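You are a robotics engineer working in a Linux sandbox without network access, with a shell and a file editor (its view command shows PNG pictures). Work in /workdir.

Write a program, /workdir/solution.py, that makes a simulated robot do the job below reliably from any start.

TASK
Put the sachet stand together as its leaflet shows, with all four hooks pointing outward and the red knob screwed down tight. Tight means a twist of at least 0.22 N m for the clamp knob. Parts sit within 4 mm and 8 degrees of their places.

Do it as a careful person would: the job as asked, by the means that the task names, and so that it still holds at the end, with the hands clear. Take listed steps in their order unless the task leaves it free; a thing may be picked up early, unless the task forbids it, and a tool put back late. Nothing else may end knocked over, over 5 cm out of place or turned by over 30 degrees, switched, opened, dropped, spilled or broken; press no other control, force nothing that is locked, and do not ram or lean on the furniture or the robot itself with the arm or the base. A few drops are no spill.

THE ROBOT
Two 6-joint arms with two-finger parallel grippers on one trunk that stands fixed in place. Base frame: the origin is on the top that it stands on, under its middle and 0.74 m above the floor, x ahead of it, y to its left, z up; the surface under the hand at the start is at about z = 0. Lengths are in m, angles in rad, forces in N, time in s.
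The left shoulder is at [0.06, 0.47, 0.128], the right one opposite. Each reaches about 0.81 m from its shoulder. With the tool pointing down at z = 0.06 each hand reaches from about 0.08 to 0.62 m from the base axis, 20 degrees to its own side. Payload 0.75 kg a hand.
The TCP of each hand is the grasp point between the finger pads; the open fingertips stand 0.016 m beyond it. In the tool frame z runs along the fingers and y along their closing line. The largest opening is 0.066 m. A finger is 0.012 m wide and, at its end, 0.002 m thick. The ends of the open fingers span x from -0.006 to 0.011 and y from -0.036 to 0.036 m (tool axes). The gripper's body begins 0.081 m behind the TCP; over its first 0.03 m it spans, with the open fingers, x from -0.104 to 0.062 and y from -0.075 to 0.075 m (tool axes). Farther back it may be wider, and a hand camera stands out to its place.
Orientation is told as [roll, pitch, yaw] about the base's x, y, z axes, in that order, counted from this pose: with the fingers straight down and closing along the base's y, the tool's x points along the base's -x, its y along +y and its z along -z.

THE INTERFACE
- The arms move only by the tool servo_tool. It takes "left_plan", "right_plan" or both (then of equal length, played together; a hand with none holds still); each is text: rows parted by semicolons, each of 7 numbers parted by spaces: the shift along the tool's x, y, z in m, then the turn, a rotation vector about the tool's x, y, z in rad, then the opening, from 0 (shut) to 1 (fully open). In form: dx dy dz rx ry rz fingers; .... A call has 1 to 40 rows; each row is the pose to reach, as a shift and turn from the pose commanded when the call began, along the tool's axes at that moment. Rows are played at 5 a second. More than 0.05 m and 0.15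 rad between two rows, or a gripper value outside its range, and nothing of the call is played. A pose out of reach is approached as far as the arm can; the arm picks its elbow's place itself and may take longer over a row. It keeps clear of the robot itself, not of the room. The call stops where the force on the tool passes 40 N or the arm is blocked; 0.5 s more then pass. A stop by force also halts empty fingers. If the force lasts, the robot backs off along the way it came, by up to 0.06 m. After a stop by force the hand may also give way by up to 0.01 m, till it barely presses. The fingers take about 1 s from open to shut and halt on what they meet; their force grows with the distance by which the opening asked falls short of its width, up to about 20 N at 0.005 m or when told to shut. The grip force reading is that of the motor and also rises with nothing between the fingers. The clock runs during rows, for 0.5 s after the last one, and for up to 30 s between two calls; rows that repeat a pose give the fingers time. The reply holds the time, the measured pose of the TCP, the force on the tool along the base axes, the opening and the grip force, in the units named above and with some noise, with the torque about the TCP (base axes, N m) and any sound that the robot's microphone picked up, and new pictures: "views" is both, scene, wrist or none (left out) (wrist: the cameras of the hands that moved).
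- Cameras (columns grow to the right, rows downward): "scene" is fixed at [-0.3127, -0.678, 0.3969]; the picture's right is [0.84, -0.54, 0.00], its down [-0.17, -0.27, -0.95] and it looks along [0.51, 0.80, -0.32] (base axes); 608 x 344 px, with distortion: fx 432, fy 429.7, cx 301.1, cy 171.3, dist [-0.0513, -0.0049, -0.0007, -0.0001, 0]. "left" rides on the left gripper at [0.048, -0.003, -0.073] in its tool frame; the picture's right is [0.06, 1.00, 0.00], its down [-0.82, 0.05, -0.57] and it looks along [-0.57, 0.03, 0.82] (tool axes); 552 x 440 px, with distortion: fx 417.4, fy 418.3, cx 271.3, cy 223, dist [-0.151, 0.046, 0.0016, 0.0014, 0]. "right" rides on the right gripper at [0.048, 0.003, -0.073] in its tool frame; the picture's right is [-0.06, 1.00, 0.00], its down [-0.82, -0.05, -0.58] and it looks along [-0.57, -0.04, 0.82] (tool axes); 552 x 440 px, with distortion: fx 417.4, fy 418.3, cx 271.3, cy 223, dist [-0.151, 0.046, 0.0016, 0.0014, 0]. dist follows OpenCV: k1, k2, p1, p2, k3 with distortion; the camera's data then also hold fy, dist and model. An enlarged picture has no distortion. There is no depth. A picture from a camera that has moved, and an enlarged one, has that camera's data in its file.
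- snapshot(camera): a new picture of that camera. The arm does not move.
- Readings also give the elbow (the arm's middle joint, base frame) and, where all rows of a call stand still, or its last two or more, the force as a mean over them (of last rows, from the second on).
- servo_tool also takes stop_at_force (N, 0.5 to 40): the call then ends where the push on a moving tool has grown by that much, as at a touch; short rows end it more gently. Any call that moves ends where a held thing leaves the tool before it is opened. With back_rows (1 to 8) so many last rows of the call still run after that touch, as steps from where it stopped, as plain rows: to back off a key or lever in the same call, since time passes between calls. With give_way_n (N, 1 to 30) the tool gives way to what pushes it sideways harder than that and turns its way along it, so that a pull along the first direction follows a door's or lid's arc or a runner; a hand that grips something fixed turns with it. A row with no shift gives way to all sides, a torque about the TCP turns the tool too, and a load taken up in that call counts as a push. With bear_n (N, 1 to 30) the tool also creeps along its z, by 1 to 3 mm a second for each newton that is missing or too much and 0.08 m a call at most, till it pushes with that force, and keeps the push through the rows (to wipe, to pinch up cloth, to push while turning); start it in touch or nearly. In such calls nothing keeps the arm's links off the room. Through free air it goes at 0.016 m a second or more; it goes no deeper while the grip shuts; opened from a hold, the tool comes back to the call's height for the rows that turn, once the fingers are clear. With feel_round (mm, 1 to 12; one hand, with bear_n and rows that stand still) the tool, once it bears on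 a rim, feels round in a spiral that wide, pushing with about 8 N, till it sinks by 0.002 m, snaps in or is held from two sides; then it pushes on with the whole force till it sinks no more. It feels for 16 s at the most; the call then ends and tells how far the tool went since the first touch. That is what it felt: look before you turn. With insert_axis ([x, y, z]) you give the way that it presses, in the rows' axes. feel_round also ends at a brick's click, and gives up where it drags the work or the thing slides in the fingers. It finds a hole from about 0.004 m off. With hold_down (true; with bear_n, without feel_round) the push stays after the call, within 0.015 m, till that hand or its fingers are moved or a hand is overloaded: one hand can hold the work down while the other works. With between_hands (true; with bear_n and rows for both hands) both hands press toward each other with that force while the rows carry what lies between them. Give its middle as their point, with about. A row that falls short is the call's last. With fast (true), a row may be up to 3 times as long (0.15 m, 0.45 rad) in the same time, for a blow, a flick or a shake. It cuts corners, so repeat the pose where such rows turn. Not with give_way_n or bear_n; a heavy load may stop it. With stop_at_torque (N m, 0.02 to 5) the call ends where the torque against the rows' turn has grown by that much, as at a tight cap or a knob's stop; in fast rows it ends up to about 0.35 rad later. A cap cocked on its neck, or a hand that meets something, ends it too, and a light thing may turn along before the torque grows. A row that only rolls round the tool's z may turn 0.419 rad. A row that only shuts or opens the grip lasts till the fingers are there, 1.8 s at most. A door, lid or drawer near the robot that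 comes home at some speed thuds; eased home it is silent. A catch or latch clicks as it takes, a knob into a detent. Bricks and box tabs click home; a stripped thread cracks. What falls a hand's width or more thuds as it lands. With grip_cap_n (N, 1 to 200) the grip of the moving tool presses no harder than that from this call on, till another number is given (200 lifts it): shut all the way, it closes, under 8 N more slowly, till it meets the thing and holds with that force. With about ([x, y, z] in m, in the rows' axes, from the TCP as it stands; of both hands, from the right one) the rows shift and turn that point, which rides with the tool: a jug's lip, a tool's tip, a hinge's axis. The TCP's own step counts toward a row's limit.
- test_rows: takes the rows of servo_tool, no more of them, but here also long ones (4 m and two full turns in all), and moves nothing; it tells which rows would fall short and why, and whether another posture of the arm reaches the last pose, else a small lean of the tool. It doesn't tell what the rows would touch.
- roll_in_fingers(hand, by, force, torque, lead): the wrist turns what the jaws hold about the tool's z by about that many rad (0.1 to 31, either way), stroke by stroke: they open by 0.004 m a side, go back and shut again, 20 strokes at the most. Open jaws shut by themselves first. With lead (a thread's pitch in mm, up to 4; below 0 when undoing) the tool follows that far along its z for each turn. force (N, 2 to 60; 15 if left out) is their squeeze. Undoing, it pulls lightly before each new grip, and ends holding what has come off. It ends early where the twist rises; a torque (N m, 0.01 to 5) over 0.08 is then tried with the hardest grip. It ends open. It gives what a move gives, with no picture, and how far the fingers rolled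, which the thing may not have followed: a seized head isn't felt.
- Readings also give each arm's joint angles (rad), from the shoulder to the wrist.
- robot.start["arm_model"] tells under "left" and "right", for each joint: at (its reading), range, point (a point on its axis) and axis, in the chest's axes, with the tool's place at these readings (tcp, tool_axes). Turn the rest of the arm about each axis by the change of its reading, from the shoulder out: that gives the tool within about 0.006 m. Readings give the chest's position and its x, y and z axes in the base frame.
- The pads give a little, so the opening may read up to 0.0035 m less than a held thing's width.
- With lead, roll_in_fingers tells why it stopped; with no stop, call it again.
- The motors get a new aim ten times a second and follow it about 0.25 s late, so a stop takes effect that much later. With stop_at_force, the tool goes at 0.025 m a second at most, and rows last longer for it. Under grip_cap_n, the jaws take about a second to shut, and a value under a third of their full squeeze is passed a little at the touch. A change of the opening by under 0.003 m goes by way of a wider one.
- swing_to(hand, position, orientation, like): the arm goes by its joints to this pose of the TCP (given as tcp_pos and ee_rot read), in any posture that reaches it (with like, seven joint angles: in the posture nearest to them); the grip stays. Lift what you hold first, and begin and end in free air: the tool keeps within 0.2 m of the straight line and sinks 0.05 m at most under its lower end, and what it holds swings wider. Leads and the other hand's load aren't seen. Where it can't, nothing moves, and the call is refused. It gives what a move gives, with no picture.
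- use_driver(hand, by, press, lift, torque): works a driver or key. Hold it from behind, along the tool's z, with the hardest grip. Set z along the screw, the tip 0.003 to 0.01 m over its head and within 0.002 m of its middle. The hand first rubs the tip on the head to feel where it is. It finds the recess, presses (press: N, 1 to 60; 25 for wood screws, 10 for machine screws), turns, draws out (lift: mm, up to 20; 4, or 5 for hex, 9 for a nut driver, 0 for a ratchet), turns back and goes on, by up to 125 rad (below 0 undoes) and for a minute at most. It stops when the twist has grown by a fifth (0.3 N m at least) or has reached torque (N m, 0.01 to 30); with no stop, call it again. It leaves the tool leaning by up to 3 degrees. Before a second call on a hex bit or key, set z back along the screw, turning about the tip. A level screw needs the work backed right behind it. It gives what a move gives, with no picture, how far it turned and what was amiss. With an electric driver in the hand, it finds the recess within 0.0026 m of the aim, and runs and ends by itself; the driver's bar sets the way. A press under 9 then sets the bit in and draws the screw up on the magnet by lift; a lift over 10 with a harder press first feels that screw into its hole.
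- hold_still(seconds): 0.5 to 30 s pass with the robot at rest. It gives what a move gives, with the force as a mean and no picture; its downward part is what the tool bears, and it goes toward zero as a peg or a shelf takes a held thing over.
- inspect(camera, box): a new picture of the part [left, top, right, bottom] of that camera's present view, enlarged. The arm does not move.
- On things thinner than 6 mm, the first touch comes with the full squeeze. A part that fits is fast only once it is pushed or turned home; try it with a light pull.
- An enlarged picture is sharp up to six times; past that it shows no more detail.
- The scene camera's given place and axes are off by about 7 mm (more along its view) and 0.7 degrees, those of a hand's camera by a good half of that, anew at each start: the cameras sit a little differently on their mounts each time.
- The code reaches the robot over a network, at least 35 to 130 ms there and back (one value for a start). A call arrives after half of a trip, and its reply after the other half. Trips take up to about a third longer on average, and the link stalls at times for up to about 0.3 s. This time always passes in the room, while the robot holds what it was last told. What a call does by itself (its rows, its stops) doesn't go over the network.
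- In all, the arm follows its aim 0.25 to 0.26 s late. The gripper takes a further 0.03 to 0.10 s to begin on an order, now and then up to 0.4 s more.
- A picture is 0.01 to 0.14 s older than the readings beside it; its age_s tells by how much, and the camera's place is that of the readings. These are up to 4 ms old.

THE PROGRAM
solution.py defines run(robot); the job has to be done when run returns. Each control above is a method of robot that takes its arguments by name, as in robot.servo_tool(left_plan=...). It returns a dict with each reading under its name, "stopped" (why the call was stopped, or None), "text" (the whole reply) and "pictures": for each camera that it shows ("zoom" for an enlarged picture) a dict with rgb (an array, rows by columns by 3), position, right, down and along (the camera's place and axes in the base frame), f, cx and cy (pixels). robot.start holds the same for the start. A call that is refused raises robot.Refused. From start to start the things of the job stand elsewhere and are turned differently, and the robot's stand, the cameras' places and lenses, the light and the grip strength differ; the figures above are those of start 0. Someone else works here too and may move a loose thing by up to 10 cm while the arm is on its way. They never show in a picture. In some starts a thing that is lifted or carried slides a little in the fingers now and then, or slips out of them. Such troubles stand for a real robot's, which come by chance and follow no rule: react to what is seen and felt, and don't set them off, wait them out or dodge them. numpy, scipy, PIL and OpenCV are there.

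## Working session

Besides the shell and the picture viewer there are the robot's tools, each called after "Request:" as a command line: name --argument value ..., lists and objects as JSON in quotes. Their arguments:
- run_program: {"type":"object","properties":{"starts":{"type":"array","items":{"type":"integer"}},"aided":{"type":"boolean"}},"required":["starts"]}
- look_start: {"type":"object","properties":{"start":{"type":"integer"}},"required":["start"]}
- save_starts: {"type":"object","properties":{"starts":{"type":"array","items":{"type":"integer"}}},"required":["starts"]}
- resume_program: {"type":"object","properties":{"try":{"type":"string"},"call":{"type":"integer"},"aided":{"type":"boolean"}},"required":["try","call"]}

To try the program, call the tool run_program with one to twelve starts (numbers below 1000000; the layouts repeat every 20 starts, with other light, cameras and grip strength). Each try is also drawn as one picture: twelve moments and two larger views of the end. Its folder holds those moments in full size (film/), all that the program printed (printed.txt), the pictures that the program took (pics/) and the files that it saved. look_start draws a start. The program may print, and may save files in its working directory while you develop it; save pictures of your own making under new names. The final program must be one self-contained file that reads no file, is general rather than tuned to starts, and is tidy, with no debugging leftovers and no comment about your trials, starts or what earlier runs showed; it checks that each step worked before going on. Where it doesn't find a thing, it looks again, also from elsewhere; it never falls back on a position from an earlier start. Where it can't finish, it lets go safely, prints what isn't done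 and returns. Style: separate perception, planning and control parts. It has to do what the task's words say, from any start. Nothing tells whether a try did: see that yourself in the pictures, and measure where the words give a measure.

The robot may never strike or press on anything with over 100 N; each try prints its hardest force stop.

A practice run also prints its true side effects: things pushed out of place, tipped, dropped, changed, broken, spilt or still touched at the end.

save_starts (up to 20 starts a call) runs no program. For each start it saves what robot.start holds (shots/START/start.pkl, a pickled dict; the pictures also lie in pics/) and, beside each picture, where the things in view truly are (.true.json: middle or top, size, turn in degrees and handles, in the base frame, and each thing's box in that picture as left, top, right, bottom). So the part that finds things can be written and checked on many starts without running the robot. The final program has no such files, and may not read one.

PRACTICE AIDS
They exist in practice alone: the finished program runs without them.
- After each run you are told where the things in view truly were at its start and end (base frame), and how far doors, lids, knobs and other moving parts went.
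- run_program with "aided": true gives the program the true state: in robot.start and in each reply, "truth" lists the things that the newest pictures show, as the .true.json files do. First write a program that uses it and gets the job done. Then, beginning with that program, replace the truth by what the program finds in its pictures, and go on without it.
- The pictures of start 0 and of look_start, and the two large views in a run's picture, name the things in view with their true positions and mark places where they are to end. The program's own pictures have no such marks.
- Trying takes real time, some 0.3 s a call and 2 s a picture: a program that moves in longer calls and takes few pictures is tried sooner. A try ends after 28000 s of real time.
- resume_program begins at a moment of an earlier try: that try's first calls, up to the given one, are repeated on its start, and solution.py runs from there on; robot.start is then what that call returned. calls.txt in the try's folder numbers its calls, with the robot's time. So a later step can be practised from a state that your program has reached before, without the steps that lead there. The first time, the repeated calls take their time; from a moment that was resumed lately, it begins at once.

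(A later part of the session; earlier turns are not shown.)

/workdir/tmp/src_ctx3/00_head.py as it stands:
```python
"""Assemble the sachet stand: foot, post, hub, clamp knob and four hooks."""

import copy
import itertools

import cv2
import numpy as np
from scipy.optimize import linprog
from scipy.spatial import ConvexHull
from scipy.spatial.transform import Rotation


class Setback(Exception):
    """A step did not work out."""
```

```bash
cd /workdir && wc -l src/*.py dev/*.py
```

```text
    20 src/00_head.py
    91 src/10_geometry.py
   116 src/20_shapes.py
    85 src/25_parts.py
   148 src/30_arm.py
    41 src/35_world.py
   297 src/40_vision.py
   348 src/45_eyes.py
   343 src/50_planning.py
   134 src/70_control.py
   415 src/80_task.py
    78 dev/base.py
    11 dev/build.py
    62 dev/cal.py
    54 dev/cal_finger.py
    42 dev/cal_finger2.py
    22 dev/cal_foot.py
    25 dev/cal_hook.py
    16 dev/cal_hub.py
    31 dev/cal_knob.py
    26 dev/cal_leaf.py
    24 dev/cal_rest.py
    19 dev/errfit.py
    27 dev/kin0.py
    36 dev/lib.py
    40 dev/mock.py
    13 dev/mont.py
    22 dev/replay.py
    15 dev/stack.py
    43 dev/t_survey.py
    29 dev/tri.py
    85 dev/wrap.py
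  2758 total
```

```bash
cd /workdir && cat src/00_head.py src/10_geometry.py src/20_shapes.py src/25_parts.py
```

```text
"""Assemble the sachet stand: foot, post, hub, clamp knob and four hooks."""

import copy
import functools
import itertools

import cv2
import numpy as np
from scipy.optimize import linprog
from scipy.spatial import ConvexHull
from scipy.spatial.transform import Rotation


class Setback(Exception):
    """A step did not work out, but may be tried again."""


class Impasse(Exception):
    """The job cannot go on."""

# ======================================================================================
# Geometry
# ======================================================================================

MM = 1e-3
DEG = np.pi / 180
X, Y, Z = np.eye(3)
IDENTITY = np.eye(4)
DOWN = np.diag([-1.0, 1.0, -1.0])  # tool axes with the fingers straight down


def pose(rotation=np.eye(3), position=(0, 0, 0)):
    frame = IDENTITY.copy()
    frame[:3, :3], frame[:3, 3] = rotation, position
    return frame


def shift(*position):
    return pose(position=np.ravel(position))


def turn(axis, angle):
    """Pure rotation about an axis through the origin."""
    return pose(cv2.Rodrigues(np.asarray(axis, float) * angle)[0])


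def rotations(vectors):
    """Rotation matrices for a stack of rotation vectors."""
    return Rotation.from_rotvec(vectors.reshape(-1, 3)).as_matrix().reshape(*vectors.shape, 3)


def inv(frame):
    return pose(frame[:3, :3].T, -frame[:3, :3].T @ frame[:3, 3])


def apply(frame, points):
    return np.asarray(points) @ frame[:3, :3].T + frame[:3, 3]


def twist_of(frame):
    """Shift and rotation vector of a frame, as six numbers."""
    return np.r_[frame[:3, 3], Rotation.from_matrix(frame[:3, :3]).as_rotvec()]


def frame_of(twist):
    return pose(cv2.Rodrigues(np.asarray(twist[3:], float))[0], twist[:3])


def blend(start, end, share):
    return start @ frame_of(twist_of(inv(start) @ end) * share)


def unit(vector):
    return vector / np.maximum(np.linalg.norm(vector, axis=-1, keepdims=True), 1e-12)


def cross_matrix(v):
    return np.array([[0, -v[2], v[1]], [v[2], 0, -v[0]], [-v[1], v[0], 0]])


def adjoint(frame):
    rotation = frame[:3, :3]
    return np.block([[rotation, cross_matrix(frame[:3, 3]) @ rotation], [np.zeros((3, 3)), rotation]])


def angle_between(a, b):
    return np.arccos(np.clip((unit(a) * unit(b)).sum(-1), -1, 1))


def aligning(a, b):
    """Smallest rotation that takes direction a to direction b."""
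    return turn(unit(np.cross(a, b)), angle_between(a, b))


def heading(vector):
    return np.arctan2(vector[1], vector[0])


def wrap(angle, period=2 * np.pi):
    return (angle + period / 2) % period - period / 2


def distance(a, b):
    return np.linalg.norm(a[:3, 3] - b[:3, 3])


def spread(mm, degrees):
    """Standard deviations of a pose; each argument is one number or one per axis."""
    return np.r_[np.broadcast_to(mm, 3) * MM, np.broadcast_to(degrees, 3) * DEG]


# ======================================================================================
# Shapes: unions of convex solids, measured in mm
# ======================================================================================

PLAIN, YELLOW, RED, WOOD, WIRE = range(5)  # paints, which tell how an outline is recognised


class Solid:
    """Convex hull of some points, with its face planes and its edges, which may be rounded off."""

    def __init__(self, points, paint=PLAIN, rounding=0.0):
        self.points = np.asarray(points, float) * MM
        hull = ConvexHull(self.points.copy())
        self.planes = np.unique(hull.equations.round(7), axis=0)
        self.centre = self.points.mean(0)
        self.radius = np.linalg.norm(self.points - self.centre, axis=1).max()
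        for point in self.points if rounding else ():
            normals = self.planes[np.abs(self.planes @ np.r_[point, 1]) < 1e-6, :3]
            point -= np.linalg.lstsq(normals, np.full(len(normals), rounding * MM), rcond=None)[0]
        self.edges = []  # end, end, normal, normal, is a crease, paint, rounding
        probes = []
        for face, (corners, neighbours) in enumerate(zip(hull.simplices, hull.neighbors)):
            for k, other in enumerate(neighbours):
                n, m = hull.equations[face, :3], hull.equations[other, :3]
                if other > face and n @ m < 1 - 1e-6:
                    self.edges.append((*np.delete(corners, k), n, m, n @ m < 0.64, paint, rounding * MM))
                    ends = hull.points[np.delete(corners, k)]
                    probes.append(np.linspace(*ends, int(np.linalg.norm(ends[1] - ends[0]) / (4 * MM)) + 2))
        probes = np.vstack(probes)
        cell = max(2.5 * MM, self.radius / 12)
        self.probes = probes[np.unique(np.floor(probes / cell), axis=0, return_index=True)[1]]

    def gap(self, points):
        """Lower bound of the distance from points to the solid; negative inside."""
        return (points @ self.planes[:, :3].T + self.planes[:, 3]).max(-1)

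    def hides(self, eye, points, margin):
        """Which points lie behind the solid, grown by margin, when seen from eye."""
        rays = points - eye
        lengths = np.linalg.norm(rays, axis=1)
        miss = np.linalg.norm(np.cross(rays, self.centre - eye), axis=1) / lengths
        hidden = miss < self.radius + 3 * abs(margin)
        slope = rays[hidden] @ self.planes[:, :3].T
        slope[np.abs(slope) < 1e-12] = 1e-12
        crossing = (margin - self.planes[:, :3] @ eye - self.planes[:, 3]) / slope
        enter = np.where(slope < 0, crossing, 0).max(1)
        leave = np.where(slope > 0, crossing, np.inf).min(1)
        hidden[hidden] = (enter < leave) & (enter < 1 - 0.3 * MM / lengths[hidden])
        return hidden


class Rim:
    """Line that shows from one side, such as the mouth of a hole in a flat face."""

    def __init__(self, points, normal=Z, closed=True):
        self.points = np.asarray(points, float) * MM
        count = len(self.points)
        self.edges = [(k, (k + 1) % count, normal, normal, True, PLAIN, 0.0) for k in range(count - (not closed))]


class Shape:
    def __init__(self, solids, rims=()):
        self.solids = solids
        pieces = [*solids, *rims]
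        self.points = np.vstack([piece.points for piece in pieces])
        self.centre = (self.points.min(0) + self.points.max(0)) / 2
        self.radius = np.linalg.norm(self.points - self.centre, axis=1).max()
        self.probes = np.vstack([self.points, *(solid.probes for solid in solids)])
        first = np.cumsum([0] + [len(piece.points) for piece in pieces])
        rows = [(first[k] + e[0], first[k] + e[1], *e[2:], k) for k, piece in enumerate(pieces) for e in piece.edges]
        (self.tail, self.head, self.left, self.right,
         self.crease, self.paint, self.rounding, self.owner) = map(np.array, zip(*rows))


class Body:
    """A rigid thing with a pose and a margin of doubt around it; one without a shape is a camera."""

    def __init__(self, shape, frame, margin=0.0):
        self.shape, self.frame, self.margin = shape, frame, margin

    @property
    def centre(self):
        return apply(self.frame, self.shape.centre)

    def move(self, change):
        self.frame = self.frame @ frame_of(change)

    def moved(self, motion):
        """A copy that is carried by a motion in the base frame."""
        return Body(self.shape, motion @ self.frame, self.margin)


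def rectangle(length, width, z, x=0.0, y=0.0):
    return [(x + i * length / 2, y + j * width / 2, z) for i, j in ((1, 1), (-1, 1), (-1, -1), (1, -1))]


def circle(radius, z, sides=24):
    angles = np.arange(sides) * 2 * np.pi / sides
    return [(radius * np.cos(a), radius * np.sin(a), z) for a in angles]


def box(length, width, bottom, top, x=0.0, y=0.0):
    return rectangle(length, width, bottom, x, y) + rectangle(length, width, top, x, y)


def rod(start, end, radius):
    tilt = aligning(Z, np.subtract(end, start))
    ring = apply(tilt, circle(radius, 0, 12))
    return np.vstack([ring + start, ring + end])


def ball(centre, radius):
    rings = [circle(radius * np.cos(a), radius * np.sin(a), 12) for a in np.linspace(-75, 75, 6) * DEG]
    return np.vstack(rings) + centre



# ======================================================================================
# The kit and its surroundings
# ======================================================================================

BOARD_HEIGHT = 9 * MM
BOARD_HALF = np.array([150, 250]) * MM
FOOT_RADIUS = 85 * MM
FOOT_HEIGHT = 14 * MM
SOCKET_FLOOR = 16 * MM
SOCKET_TOP = 47.7 * MM
POST_SHOULDER = 134.5 * MM
POST_LENGTH = 165 * MM
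HUB_HALF = 8 * MM
SLOT_RADIUS = 29 * MM
TAB_LENGTH = 15 * MM
THREAD_PITCH = 1.25 * MM
THREAD_LENGTH = 7.6 * MM  # how far the knob goes down from where its thread catches
POST_HOLDER = shift(85 * MM, 130 * MM, 0)
HOOK_HOLDERS = [(-105 + 65 * k, -139.7) for k in range(4)]
QUARTERS = [turn(Z, k * np.pi / 2) for k in range(4)]


class Kind:
    """A sort of thing: how it can rest and how unsteadily, the turn after which it looks the same, its telltale paint."""

    def __init__(self, name, shape, stances, period, paint=PLAIN, balance=None, wobbles=(0,)):
        self.name, self.shape, self.stances, self.period, self.paint = name, shape, stances, period * DEG, paint
        self.wobbles = np.array(wobbles, float)
        self.balance = shape.centre if balance is None else np.multiply(balance, MM)


def stance(height, axis=X, degrees=0):
    return shift(0, 0, height * MM) @ turn(axis, degrees * DEG)


def lobed(z):
    angles = (np.arange(8)[:, None] * 45 + (-7, 0, 7)).ravel() * DEG
    return [(r * np.cos(a), r * np.sin(a), z) for a, r in zip(angles, itertools.cycle((17.6, 18.1, 17.6)))]


def hub_holes(z):
    holes = [rectangle(11.8, 11.8, z)] + [apply(quarter, rectangle(12.85, 5.8, z, 29)) for quarter in QUARTERS]
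    return [Rim(hole, Z * np.sign(z)) for hole in holes]


BOARD = Kind("board", Shape(
    [Solid(box(299.5, 499.5, -9, 0), WOOD, 0.5), Solid(box(27, 27, 0.1, 25, 85, 130), PLAIN, 0.5),
     *(Solid(box(16, 23, 0.1, 16.3, *place), PLAIN, 0.4) for place in HOOK_HOLDERS)],
    [Rim(rectangle(6, 13, 16.3, *place)) for place in HOOK_HOLDERS]), [stance(9)], 360)
LEAFLET = Kind("leaflet", Shape(
    [Solid(rectangle(1, 420, 4, -95.5) + rectangle(1, 420, 260, 52) + rectangle(1, 1, 0, 52))]), [stance(0)], 360)
FOOT = Kind("foot", Shape(
    [Solid(circle(85, 0, 96) + circle(85, 13.6, 96), RED, 4.5), Solid(box(28.3, 28.3, 15, 47.7), PLAIN, 0.5)],
    [Rim(rectangle(20.2, 20.2, 47.7))]), [stance(0)], 90)
POST = Kind("post", Shape(
    [Solid(box(16, 16, 0, 134.5), PLAIN, 0.4), Solid(box(11, 11, 134.5, 144.5) + rectangle(7.5, 7.5, 149)),
     Solid(circle(3.8, 149, 16) + circle(3.8, 163.5, 16) + circle(2.9, 165, 16))]),
    [stance(8, Y, 90) @ shift(0, 0, -80 * MM), stance(0)], 360, wobbles=(0, np.inf))
HUB = Kind("hub", Shape(
    [Solid(box(82, 24, -8, 8), PLAIN, 0.5), Solid(box(24, 82, -8, 8), PLAIN, 0.5)],
    hub_holes(8) + hub_holes(-8)), [stance(8)], 90)
KNOB = Kind("knob", Shape(
    [Solid(lobed(29.2) + lobed(45) + circle(9, 48, 12), RED), Solid(circle(10.8, 0) + circle(10.8, 29.2))]),
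    [stance(0), stance(47.5, X, 180), stance(14, Y, 78) @ shift(0, 0, -16 * MM)], 360, RED, wobbles=(0, 0, 8))
HOOK = Kind("hook", Shape(
    [Solid(box(20, 14, 0, 22), YELLOW, 0.8), Solid(box(12, 5, -12, 0) + rectangle(8.2, 3.3, -15), YELLOW, 0.3),
     Solid(rod((8, 0, 9), (79.5, 0, 9), 1.4), WIRE), Solid(rod((79.5, 0, 9), (93, 0, 22), 1.4), WIRE),
     Solid(ball((93, 0, 22), 3.6), YELLOW)]),
    [stance(7, X, 90), stance(7, X, -90), stance(16, Y, 13), stance(16.3), stance(22, X, 180)], 360, YELLOW, (9, 0, 8),
    (0, 0, 3, np.inf, 3))

TABLE = Body(Shape([Solid(box(2000, 2000, -200, 0))]), np.eye(4))
TRUNK_BASE = Body(Shape([Solid(circle(49, 0, 48) + circle(49, 51, 48))]), np.eye(4))
TRUNK = Body(Shape([Solid(circle(43, 51) + circle(30, 105)), Solid(rod((6, 0, 70), (-200, 0, 700), 17))]), np.eye(4), 4 * MM)


class Part(Body):
    """A thing of the job. Once built in, it has a parent and its proper pose in the parent's axes."""

    def __init__(self, kind):
        super().__init__(kind.shape, None)
        self.kind = kind
        self.parent = self.seat = None
        self.searches = 0  # how often it has been looked for since it was last in hand
```

```bash
cd /workdir && cat src/30_arm.py src/35_world.py
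```

```text
# ======================================================================================
# The arms: kinematics and shape
# ======================================================================================

UPPER_ARM = np.array([0.0595, 0, 0.3])
FOREARM = 0.3
HAND_LENGTH = 0.2
REACH = 0.6025  # from the shoulder to the wrist, with the elbow just short of straight
JOINT_AXES = (Z, Y, Y, Z, Y, Z)
LINKS = [shift(link) for link in (0 * Z, UPPER_ARM, FOREARM * Z, 0 * Z, 0 * Z, HAND_LENGTH * Z)]
LOWEST = np.array([-2.9, -1.7, 0.3, -2.9, 0.25, -2.98])
HIGHEST = np.array([2.9, 1.15, 2.9, 2.9, 2.15, 2.98])
FULL_OPENING = 0.066
FINGERTIP = np.array([3.5, 0, 16]) * MM  # middle of the fingers' ends in the tool's axes


def finger_shape(side):
    inner = [(-1.7, 0, 16), (8.7, 0, 16), (-22.5, 4.5, -42), (29.5, 4.5, -42), (-16, 5, -81), (23, 5, -81)]
    outer = [(-1.2, 2, 16), (8.2, 2, 16), (-11.5, 22, -42), (18.5, 22, -42), (-16, 22, -81), (23, 22, -81)]
    return Shape([Solid(np.multiply(inner + outer, (1, side, 1)))])


def fingertip_outline(opening):
    """What a hand's camera sees of the ends of its own fingers."""
    line = np.array([(-11.16, 2.3, -14), (-1.72, 0, 16), (8.69, 0, 16), (15.07, 12, -14)]) + Y * opening / 2 / MM
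    return Shape([], [Rim(line * (1, side, 1), -Z, closed=False) for side in (1, -1)])


FINGERS = {side: finger_shape(side) for side in (1, -1)}
HOUSING = Shape([Solid(box(78, 150, -111, -81) + box(62, 90, -111, -81, 31)), Solid(box(84, 56, -150, -81, -70)),
                 Solid(box(70, 80, -225, -111))])
CAMERA_CASE = Shape([Solid(box(30, 40, -90, -64, 50))])
FOREARM_SHAPE = Shape([Solid(rod((0, 0, -20), (0, 0, 300), 34))])
UPPER_ARM_SHAPE = Shape([Solid(rod((0, 0, 0), (0, 0, 315), 30)), Solid(circle(55, -40) + circle(55, 50))])


class Offsets:
    """How far each joint truly lies from its reading."""

    def __init__(self):
        self.angles = np.zeros(6)

    def move(self, change):
        self.angles = self.angles + change


class Hand:
    """What is known of one arm. Joint angles are always as read; poses are true unless they are called nominal."""

    def __init__(self, side, start):
        self.side = side
        mirror = -1 if side == "left" else 1
        self.signs = np.array([mirror, 1, 1, mirror, 1, mirror])
        self.shoulder = np.array([0.06, -0.47 * mirror, 0.128])
        self.offsets = Offsets()
        self.load = self.grasp = self.grip = None  # the part held, the grasp used, the part's pose in the tool's axes
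        self.read(start)
        self.nominal_mount = inv(self.nominal_tool(self.q)) @ camera_frame(start["pictures"][side])
        self.mount = Body(None, self.nominal_mount)

    def read(self, reply):
        rotation = Rotation.from_euler("xyz", reply[f"{self.side}_ee_rot"]).as_matrix() @ DOWN
        self.opening = reply[f"{self.side}_opening"]
        self.twist = -rotation[:, 2] @ reply[f"{self.side}_wrist_torque"]  # against a clockwise roll
        self.follow(pose(rotation, reply[f"{self.side}_tcp_pos"]))

    def follow(self, nominal_tool):
        self.q = self.nominal_joints(nominal_tool)
        self.tool = self.tool_at(self.q)
        if self.load:
            self.load.frame = self.tool @ self.grip

    def roll(self, q):
        """The last joint's angle, clockwise as seen from behind the hand."""
        return q[5] * self.signs[5]

    def chain(self, angles):
        """Frames at the six joints and at the tool."""
        frames, frame = [], shift(self.shoulder)
        for axis, angle, link in zip(JOINT_AXES, angles * self.signs, LINKS):
            frames.append(frame @ turn(axis, angle))
            frame = frames[-1] @ link
        return frames + [frame]

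    def nominal_tool(self, q):
        return self.chain(q)[-1]

    def tool_at(self, q):
        return self.nominal_tool(q + self.offsets.angles)

    def jacobian(self, q, point):
        """Shift of a point on the tool, and the tool's turn, for each joint; in the base's axes."""
        frames = np.array(self.chain(q + self.offsets.angles)[:6])
        axes = np.einsum("kij,kj->ki", frames[:, :3, :3], JOINT_AXES) * self.signs[:, None]
        return np.c_[np.cross(axes, point - frames[:, :3, 3]), axes].T

    def nominal_joints(self, tools):
        """Joint angles for one pose or for a stack of poses; the elbow is straight where they are out of reach."""
        tools = np.asarray(tools)
        wrist = tools[..., :3, 3] - HAND_LENGTH * tools[..., :3, 2] - self.shoulder
        x, y, z = np.moveaxis(wrist, -1, 0)
        upper, kink = np.linalg.norm(UPPER_ARM), np.arctan2(UPPER_ARM[0], UPPER_ARM[2])
        bend = np.arccos(np.clip((x * x + y * y + z * z - upper ** 2 - FOREARM ** 2) / (2 * upper * FOREARM), -1, 1))
        base = np.arctan2(y, x)
        lift = np.arctan2(np.hypot(x, y), z) - np.arctan2(FOREARM * np.sin(bend), upper + FOREARM * np.cos(bend))
        forearm = rotations(base[..., None] * Z) @ rotations((lift + bend)[..., None] * Y)
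        m = np.swapaxes(forearm, -1, -2) @ tools[..., :3, :3]
        wrist_angles = (np.arctan2(m[..., 1, 2], m[..., 0, 2]), np.arccos(np.clip(m[..., 2, 2], -1, 1)),
                        np.arctan2(m[..., 2, 1], -m[..., 2, 0]))
        return np.stack([base, lift - kink, bend + kink, *wrist_angles], -1) * self.signs

    def eased(self, tools, pivot=FINGERTIP):
        """Poses that lean about a point of the tool towards the shoulder, as far as it takes to reach them."""
        tools = np.array(tools)
        point = tools[..., :3, :3] @ pivot + tools[..., :3, 3]
        wrist, shoulder = tools[..., :3, 3] - HAND_LENGTH * tools[..., :3, 2] - point, self.shoulder - point
        a, b = np.linalg.norm(wrist, axis=-1), np.linalg.norm(shoulder, axis=-1)
        excess = angle_between(wrist, shoulder) - np.arccos(np.clip((a * a + b * b - REACH ** 2) / (2 * a * b), -1, 1))
        tools[..., :3, :3] = rotations(unit(np.cross(wrist, shoulder)) * np.maximum(excess, 0)[..., None]) @ tools[..., :3, :3]
        tools[..., :3, 3] = point - tools[..., :3, :3] @ pivot
        return tools

    def joints(self, tools):
        return self.nominal_joints(self.eased(tools)) - self.offsets.angles

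    def postures(self, tools, most_lean):
        """Joint angles for a stack of poses, and how awkward they are; infinitely so if they lean too much."""
        q = self.joints(tools)
        lean = angle_between(tools[..., :3, 2], self.eased(tools)[..., :3, 2])
        room = np.minimum(q - LOWEST, HIGHEST - q)
        cost = np.exp(-np.maximum(room, 0) / (0.1, 0.1, 0.3, 0.2, 0.1, 0.1)).sum(-1) + np.abs(q) @ (0, 0, 0, 0.1, 0, 0.06)
        return q, np.where((room > 0).all(-1) & (lean < most_lean), cost + 2 * lean / most_lean, np.inf)

    def gripper(self, tool, opening):
        fingers = [Body(FINGERS[side], tool @ shift(0, side * opening / 2, 0), 1.5 * MM) for side in FINGERS]
        return fingers + [Body(HOUSING, tool, 5 * MM), Body(CAMERA_CASE, tool, 3 * MM)]

    def bodies(self, q=None, opening=None):
        """Fingers, housing, camera, forearm and upper arm; as they are now unless told otherwise."""
        frames = self.chain((self.q if q is None else q) + self.offsets.angles)
        links = [Body(FOREARM_SHAPE, frames[2], 4 * MM), Body(UPPER_ARM_SHAPE, frames[1], 4 * MM)]
        return self.gripper(frames[-1], self.opening if opening is None else opening) + links


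def camera_frame(picture):
    left, _, right = np.linalg.svd(np.array([picture["right"], picture["down"], picture["along"]]).T)
    return pose(left @ right, picture["position"])


class World:
    """What is known of the hands and of the things on the table."""

    def __init__(self, start):
        self.hands = [Hand(side, start) for side in ("left", "right")]
        self.parts = [Part(kind) for kind in (BOARD, LEAFLET, FOOT, POST, HUB, KNOB, HOOK, HOOK, HOOK, HOOK)]
        self.board, self.leaflet, self.foot, self.post, self.hub, self.knob, *self.hooks = self.parts
        self.knob_tight = False

    def other(self, hand):
        return self.hands[hand is self.hands[0]]

    def things(self, *without):
        return [TRUNK_BASE, TRUNK] + [part for part in self.parts if part.frame is not None and part not in without]

    def stand(self):
        """The foot and what has been built onto it, each part after its parent."""
        return [self.foot] + [part for part in self.parts if part.parent]

    def undone(self):
        steps = [f"{part.kind.name} not in place" for part in (self.post, self.hub, self.knob, *self.hooks) if not part.parent]
        return steps + ["knob not tight"] * (not self.knob_tight)

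    def level(self, points):
        """Height of the surface under points."""
        on_board = (np.abs(apply(inv(self.board.frame), points)[..., :2]) < BOARD_HALF).all(-1)
        on_foot = np.linalg.norm((points - self.foot.frame[:3, 3])[..., :2], axis=-1) < FOOT_RADIUS - 2 * MM
        return np.where(on_foot, BOARD_HEIGHT + FOOT_HEIGHT, on_board * BOARD_HEIGHT)

    def rested(self, kind, frame):
        """The pose into which a loose thing sinks from one that is nearly right."""
        for limit in (10 * DEG, 4 * DEG):
            balance, points = apply(frame, kind.balance), apply(frame, kind.shape.probes)
            arms = points - balance
            room = points[:, 2] - self.level(points)
            sinking = -np.c_[np.ones(len(arms)), arms[:, 1], -arms[:, 0]]
            rise, *tilt = linprog((1, 0, 0), sinking, room, bounds=[(None, None)] + [(-limit, limit)] * 2).x
            frame = shift(balance + rise * Z) @ frame_of([0, 0, 0, *tilt, 0]) @ shift(-balance) @ frame
        return frame
```

```bash
cd /workdir && cat src/40_vision.py
```

```text
# ======================================================================================
# Perception: fitting shapes to the edges in pictures
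# ======================================================================================

SEARCH_LIMIT = 120  # pixels


class View:
    """One picture, with its lens, the robot's bodies that screen it and the maps that the edge search reads."""

    def __init__(self, picture, camera, screens=(), riders=()):
        self.camera, self.fixed_screens = camera, list(screens)
        self.riders = [body.moved(inv(camera.frame)) for body in riders]
        self.rgb = picture["rgb"]
        self.size = np.array(self.rgb.shape[1::-1])
        self.focal = np.array([picture["f"], picture.get("fy", picture["f"])])
        self.centre = np.array([picture["cx"], picture["cy"]])
        self.dist = np.asarray(picture.get("dist", np.zeros(5)), float)
        colour = cv2.GaussianBlur(self.rgb.astype(np.float32), (0, 0), 0.7)
        r, g, b = np.moveaxis(colour, 2, 0)
        total = r + g + b + 30
        yellow = np.clip(((g - b) - 0.6 * np.abs(r - g)) / total * 6 - 0.25, 0, 1)
        red = np.clip(((r - g) - np.maximum(g - b, 0)) / total * 6 - 0.2, 0, 1)
        wood = np.clip((r - b) / total * 8 - 0.3, 0, 1)
        self.shade = np.sqrt(colour / 255 + 0.01)
        self.tint = np.dstack([yellow, red, wood]).astype(np.float32)
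        self.fields = {}

    @property
    def screens(self):
        return self.fixed_screens + [body.moved(self.camera.frame) for body in self.riders]

    def edge_fields(self, coarse):
        """Smoothed edge directions on a grid that is coarse pixels wide: two maps for each paint."""
        if coarse not in self.fields:
            gx, gy = (cv2.Sobel(self.shade, -1, i, 1 - i, scale=0.25) for i in (1, 0))
            power = (gx * gx + gy * gy).sum(2) + 0.025 ** 2
            maps = [(gx * gx - gy * gy).sum(2) / power, 2 * (gx * gy).sum(2) / power]
            for tint in np.moveaxis(self.tint, 2, 0):
                gx, gy = (cv2.Sobel(tint, -1, i, 1 - i, scale=-0.25) for i in (1, 0))
                maps += [g / np.sqrt(gx * gx + gy * gy + 0.15 ** 2) for g in (gx, gy)]
            free = self.unscreened()
            smooth = [cv2.GaussianBlur(m * free, (0, 0), 0.6 * coarse)[::coarse, ::coarse] for m in maps]
            self.fields[coarse] = np.pad(smooth, ((0, 0), *[(SEARCH_LIMIT // coarse + 2,) * 2] * 2))
        return self.fields[coarse]

    def unscreened(self):
        """Mask of the pixels that no body of the robot covers."""
        mask = np.ones(self.rgb.shape[:2], np.uint8)
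        for body in self.screens:
            for solid in body.shape.solids:
                points = apply(inv(self.camera.frame) @ body.frame, solid.probes)
                points = points[points[:, 2] > 0.7 * np.linalg.norm(points[:, :2], axis=1)]
                if len(points) > 2:
                    cv2.fillConvexPoly(mask, cv2.convexHull(np.rint(self.project(points)).astype(np.int32)), 0)
        return cv2.erode(mask, np.ones((7, 7)))

    def project(self, points):
        """Pixels of points that are given in the camera's axes."""
        x, y = (points[:, :2] / np.maximum(points[:, 2:], 1e-3)).T
        k1, k2, p1, p2, _ = self.dist
        r2 = np.minimum(x * x + y * y, 1.5)
        scale = 1 + k1 * r2 + k2 * r2 * r2
        bent = np.c_[x * scale + 2 * p1 * x * y + p2 * (r2 + 2 * x * x), y * scale + 2 * p2 * x * y + p1 * (r2 + 2 * y * y)]
        return bent * self.focal + self.centre

    def pixels(self, points):
        return self.project(apply(inv(self.camera.frame), np.atleast_2d(points)))

    def on_level(self, pixels, height):
        """Points at this height that the pixels show."""
        matrix = np.array([[self.focal[0], 0, self.centre[0]], [0, self.focal[1], self.centre[1]], [0, 0, 1]])
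        flat = cv2.undistortPoints(np.reshape(pixels, (-1, 1, 2)).astype(float), matrix, self.dist)[:, 0]
        rays = np.c_[flat, np.ones(len(flat))] @ self.camera.frame[:3, :3].T
        eye = self.camera.frame[:3, 3]
        return eye + rays * (height - eye[2]) / np.minimum(rays[:, 2:], -1e-3)

    def outline(self, body, blockers=(), step=5.0):
        return Outline(self, body, [*self.screens, *blockers], step)

    def contains(self, pixels, border=3):
        return ((pixels >= border) & (pixels <= self.size - 1 - border)).all(-1)

    def shows(self, points, blockers=(), border=3):
        """Which points lie in the picture with nothing in front of them."""
        points = np.atleast_2d(points)
        seen = apply(inv(self.camera.frame), points)
        shown = (seen[:, 2] > 0.015) & self.contains(self.project(seen), border)
        shown[shown] = unhidden(self.camera.frame[:3, 3], points[shown], [*self.screens, *blockers])
        return shown

    def scale(self, point):
        """Pixels per metre at a point."""
        return self.focal[0] / np.linalg.norm(point - self.camera.frame[:3, 3])


def unhidden(eye, points, blockers):
    free = np.ones(len(points), bool)
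    rays = unit(points - eye)
    for body in blockers:
        offset = body.centre - eye
        if not (offset @ offset - np.maximum(rays @ offset, 0) ** 2 < (body.shape.radius + 3 * body.margin) ** 2).any():
            continue
        back = inv(body.frame)
        local_eye, local = apply(back, eye), apply(back, points)
        for solid in body.shape.solids:
            free[free] = ~solid.hides(local_eye, local[free], body.margin)
    return free


class Outline:
    """Sample points on the edges of a body that a view should show."""

    def __init__(self, view, body, blockers=(), step=5.0):
        shape = body.shape
        to_camera = inv(view.camera.frame) @ body.frame
        eye = inv(to_camera)[:3, 3]
        tail, head = shape.points[shape.tail], shape.points[shape.head]
        sight = unit(eye - (tail + head) / 2)
        left, right = (shape.left * sight).sum(1), (shape.right * sight).sum(1)
        border = left * right < 0
        edges = np.flatnonzero(border | (shape.crease & (left > 0.05) & (right > 0.05)))
        depth = np.minimum(apply(to_camera, tail[edges])[:, 2], apply(to_camera, head[edges])[:, 2])
        across = np.linalg.norm(np.cross(head[edges] - tail[edges], sight[edges]), axis=1)
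        steps = np.minimum(across * view.focal[0] / np.maximum(depth, 0.04) / step, 250)
        counts = np.diff(np.floor(np.r_[0.5, 0.5 + np.cumsum(steps)])).astype(int)
        edge = np.repeat(edges, counts)
        rank = np.arange(len(edge)) - np.repeat(np.cumsum(counts) - counts, counts)
        share = ((rank + 0.5) / np.repeat(counts, counts))[:, None]
        points = tail[edge] * (1 - share) + head[edge] * share
        bulge = unit(shape.left[edge] + shape.right[edge])
        sideways = unit(np.cross(head[edge] - tail[edge], eye - points))
        bulge[border[edge]] = (sideways * np.sign((sideways * bulge).sum(1, keepdims=True)))[border[edge]]
        points += bulge * shape.rounding[edge, None]
        seen = apply(to_camera, points)
        keep = (seen[:, 2] > 0.015) & view.contains(view.project(seen))
        for k, solid in enumerate(shape.solids):
            test = keep & (shape.owner[edge] != k)
            buried = (solid.gap(points[test]) < 0.05 * MM) & (shape.owner[edge[test]] < len(shape.solids))
            keep[test] = ~(buried | solid.hides(eye, points[test], 0.0))
        others = [other for other in blockers if other is not body]
        keep[keep] = unhidden(view.camera.frame[:3, 3], apply(body.frame, points[keep]), others)
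        self.view, self.body = view, body
        self.edge, self.share, self.points, self.bulge = edge[keep], share[keep], points[keep], bulge[keep]
        self.weight = np.where(shape.paint[self.edge] == WIRE, 0.04, np.where(border[self.edge], 1.0, 0.5))
        self.paint = np.where(border[self.edge], shape.paint[self.edge], PLAIN)
        self.pixels = view.project(seen[keep])

        def moved(direction):
            return view.project(apply(to_camera, self.points + 0.1 * MM * unit(direction))) - self.pixels

        self.along = unit(moved(head[self.edge] - tail[self.edge]))
        self.normals = self.along[:, ::-1] * (1, -1)
        outward = (moved(self.bulge) * self.normals).sum(1)
        self.normals[outward < 0] *= -1

    def contrast(self, reach):
        """Strength of an edge at each whole-pixel offset along each normal."""
        offsets = np.arange(-reach - 1, reach + 2)

        def slopes(image):
            total = 0
            for side in (-1.5, 0, 1.5):
                at = (self.pixels + side * self.along)[:, None] + offsets[:, None] * self.normals[:, None]
                total = total + cv2.remap(image, at.astype(np.float32), None, cv2.INTER_LINEAR,
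                                          borderMode=cv2.BORDER_REPLICATE)
            return (total[:, :-2] - total[:, 2:]) / 3

        strength = np.linalg.norm(slopes(self.view.shade), axis=2)
        tint = slopes(self.view.tint)
        for paint in (YELLOW, RED, WOOD):
            rows = self.paint == paint
            falling = cv2.blur(tint[rows, :, paint - 1], (3, 1)) if rows.any() else 0
            strength[rows] *= 0.35 + np.clip(falling * 6, -0.3, 1.5)
        return strength

    def match(self, reach):
        """Find the picture's edge near each sample; sets found (pixels) and trust (0 to 1)."""
        self.found, self.trust = self.pixels, np.zeros(len(self.pixels))
        if len(self.pixels):
            strength = self.contrast(reach + 1)
            before, middle, after = strength[:, :-2], strength[:, 1:-1], strength[:, 2:]
            offsets = np.arange(-reach, reach + 1)
            merit = np.sqrt(middle) * ((middle >= before) & (middle > after)) * np.exp(-(offsets / (reach + 1.0)) ** 2)
            best = np.arange(len(merit)), merit.argmax(1)
            a, b, c = before[best], middle[best], after[best]
            offset = offsets[best[1]] + np.clip(0.5 * (c - a) / np.maximum(2 * b - a - c, 1e-6), -0.5, 0.5)
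            self.found = self.pixels + offset[:, None] * self.normals
            self.trust = np.clip((b - 0.012) / 0.04, 0, 1) * (merit[best] > 0)
        return self

    def misfit(self):
        """Distances in pixels to the found edges, and their change with the body's and the camera's pose."""
        to_camera = inv(self.view.camera.frame) @ self.body.frame
        seen = apply(to_camera, self.points)
        errors = ((self.view.project(seen) - self.found) * self.normals).sum(1)
        scaled = self.normals * self.view.focal / seen[:, 2:]
        pull = np.c_[scaled, -(scaled * seen[:, :2]).sum(1) / seen[:, 2]]
        local = pull @ to_camera[:3, :3]
        return errors, np.c_[local, np.cross(self.points, local)], -np.c_[pull, np.cross(seen, pull)]

    def hits(self):
        return (self.trust * (np.abs(self.misfit()[0]) < 1.2)) @ self.weight


def best_shift(outlines, reach, coarse=2):
    """The shift in pixels that lays outlines best on the edges of their common picture, and its score."""
    pixels, normals, paints = (np.concatenate(column) for column in zip(*((o.pixels, o.normals, o.paint) for o in outlines)))
    if len(pixels) < 8:
        return np.zeros(2), 0.0
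    cells = max(1, int(min(reach, SEARCH_LIMIT) / coarse))
    corner = SEARCH_LIMIT // coarse + 2 - cells
    fields = outlines[0].view.edge_fields(coarse)[:, corner:, corner:]
    windows = np.lib.stride_tricks.sliding_window_view(fields, (2 * cells + 1,) * 2, (1, 2))
    total = np.zeros((2 * cells + 1,) * 2, np.float32)
    for (u, v), (x, y), paint in zip(np.rint(pixels / coarse).astype(int), normals.tolist(), paints):
        if paint in (YELLOW, RED, WOOD):
            total += 1.5 * x * windows[2 * paint, v, u] + 1.5 * y * windows[2 * paint + 1, v, u]
        else:
            total += (x * x - y * y) * windows[0, v, u] + 2 * x * y * windows[1, v, u]
    offsets = np.arange(-cells, cells + 1)
    total *= 1 - 0.08 * (offsets ** 2 + offsets[:, None] ** 2) / cells ** 2
    row, column = np.unravel_index(total.argmax(), total.shape)
    return offsets[[column, row]] * float(coarse), float(total.max()) / (len(pixels) + 10)


class Tie:
    """Expected pose of a body in the axes of an anchor body or of the base, and how sure it is at a pivot on the body."""

    def __init__(self, subject, sigma, anchor=None, frame=None, pivot=np.zeros(3)):
        self.subject, self.sigma, self.anchor = subject, sigma, anchor
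        self.frame = self.present() if frame is None else frame
        self.axes = adjoint(pose(self.frame[:3, :3]) @ shift(-pivot))

    def present(self):
        return self.subject.frame if self.anchor is None else inv(self.anchor.frame) @ self.subject.frame

    def misfit(self):
        slopes = [(self.subject, self.axes), (self.anchor, -self.axes @ adjoint(inv(self.present())))]
        return self.axes @ twist_of(inv(self.frame) @ self.present()), 1 / self.sigma ** 2, slopes


class OffsetTie:
    """Keeps a hand's joint offsets small."""

    def __init__(self, hand):
        self.subject = hand.offsets

    def misfit(self):
        return self.subject.angles, np.full(6, (2.5 * DEG) ** -2), [(self.subject, np.eye(6))]


class ArmTie:
    """A hand's camera is where the joint readings, their offsets and the camera's mount put it."""

    def __init__(self, camera, hand, sigma):
        self.subject, self.hand, self.q, self.sigma = camera, hand, hand.q, sigma

    def misfit(self):
        expected = self.hand.tool_at(self.q) @ self.hand.mount.frame
        by_joints = np.kron(np.eye(2), expected[:3, :3].T) @ self.hand.jacobian(self.q, expected[:3, 3])
        slopes = [(self.subject, np.eye(6)), (self.hand.mount, -np.eye(6)), (self.hand.offsets, -by_joints)]
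        return twist_of(inv(expected) @ self.subject.frame), 1 / self.sigma ** 2, slopes


def adjust(ties, outlines=(), scale=1.0):
    """One step of least squares for the ties' subjects; edges farther off than scale pixels count less."""
    free = list(dict.fromkeys(tie.subject for tie in ties))
    columns = {subject: slice(6 * k, 6 * k + 6) for k, subject in enumerate(free)}
    terms = [tie.misfit() for tie in ties]
    for outline in outlines:
        errors, by_body, by_camera = outline.misfit()
        weights = outline.weight * outline.trust / (1 + (errors / scale) ** 2) ** 2 / (2 * scale) ** 2
        terms.append((errors, weights, [(outline.body, by_body), (outline.view.camera, by_camera)]))
    normal, gradient = np.zeros((6 * len(free),) * 2), np.zeros(6 * len(free))
    for errors, weights, slopes in terms:
        slopes = [(columns[subject], slope) for subject, slope in slopes if subject in columns]
        for rows, slope in slopes:
            gradient[rows] += slope.T @ (errors * weights)
            for other_rows, other in slopes:
                normal[rows, other_rows] += slope.T @ (other * weights[:, None])
    for subject, change in zip(free, np.linalg.solve(normal, -gradient).reshape(-1, 6)):
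        subject.move(change)


def fit(sights, ties, blockers=(), reaches=(8, 5, 3, 2), step=5.0):
    """Move the ties' subjects until each (view, body) in sights lies on its picture's edges; returns the outlines."""
    for reach in reaches:
        outlines = [view.outline(body, blockers, step).match(reach) for view, body in sights]
        for share in (0.5, 0.35, 0.25):
            adjust(ties, outlines, share * reach)
    return outlines


def support(outlines):
    """Share of the outlines' samples that lie on an edge of their picture."""
    return sum(outline.hits() for outline in outlines) / (sum(outline.weight.sum() for outline in outlines) + 3)
```

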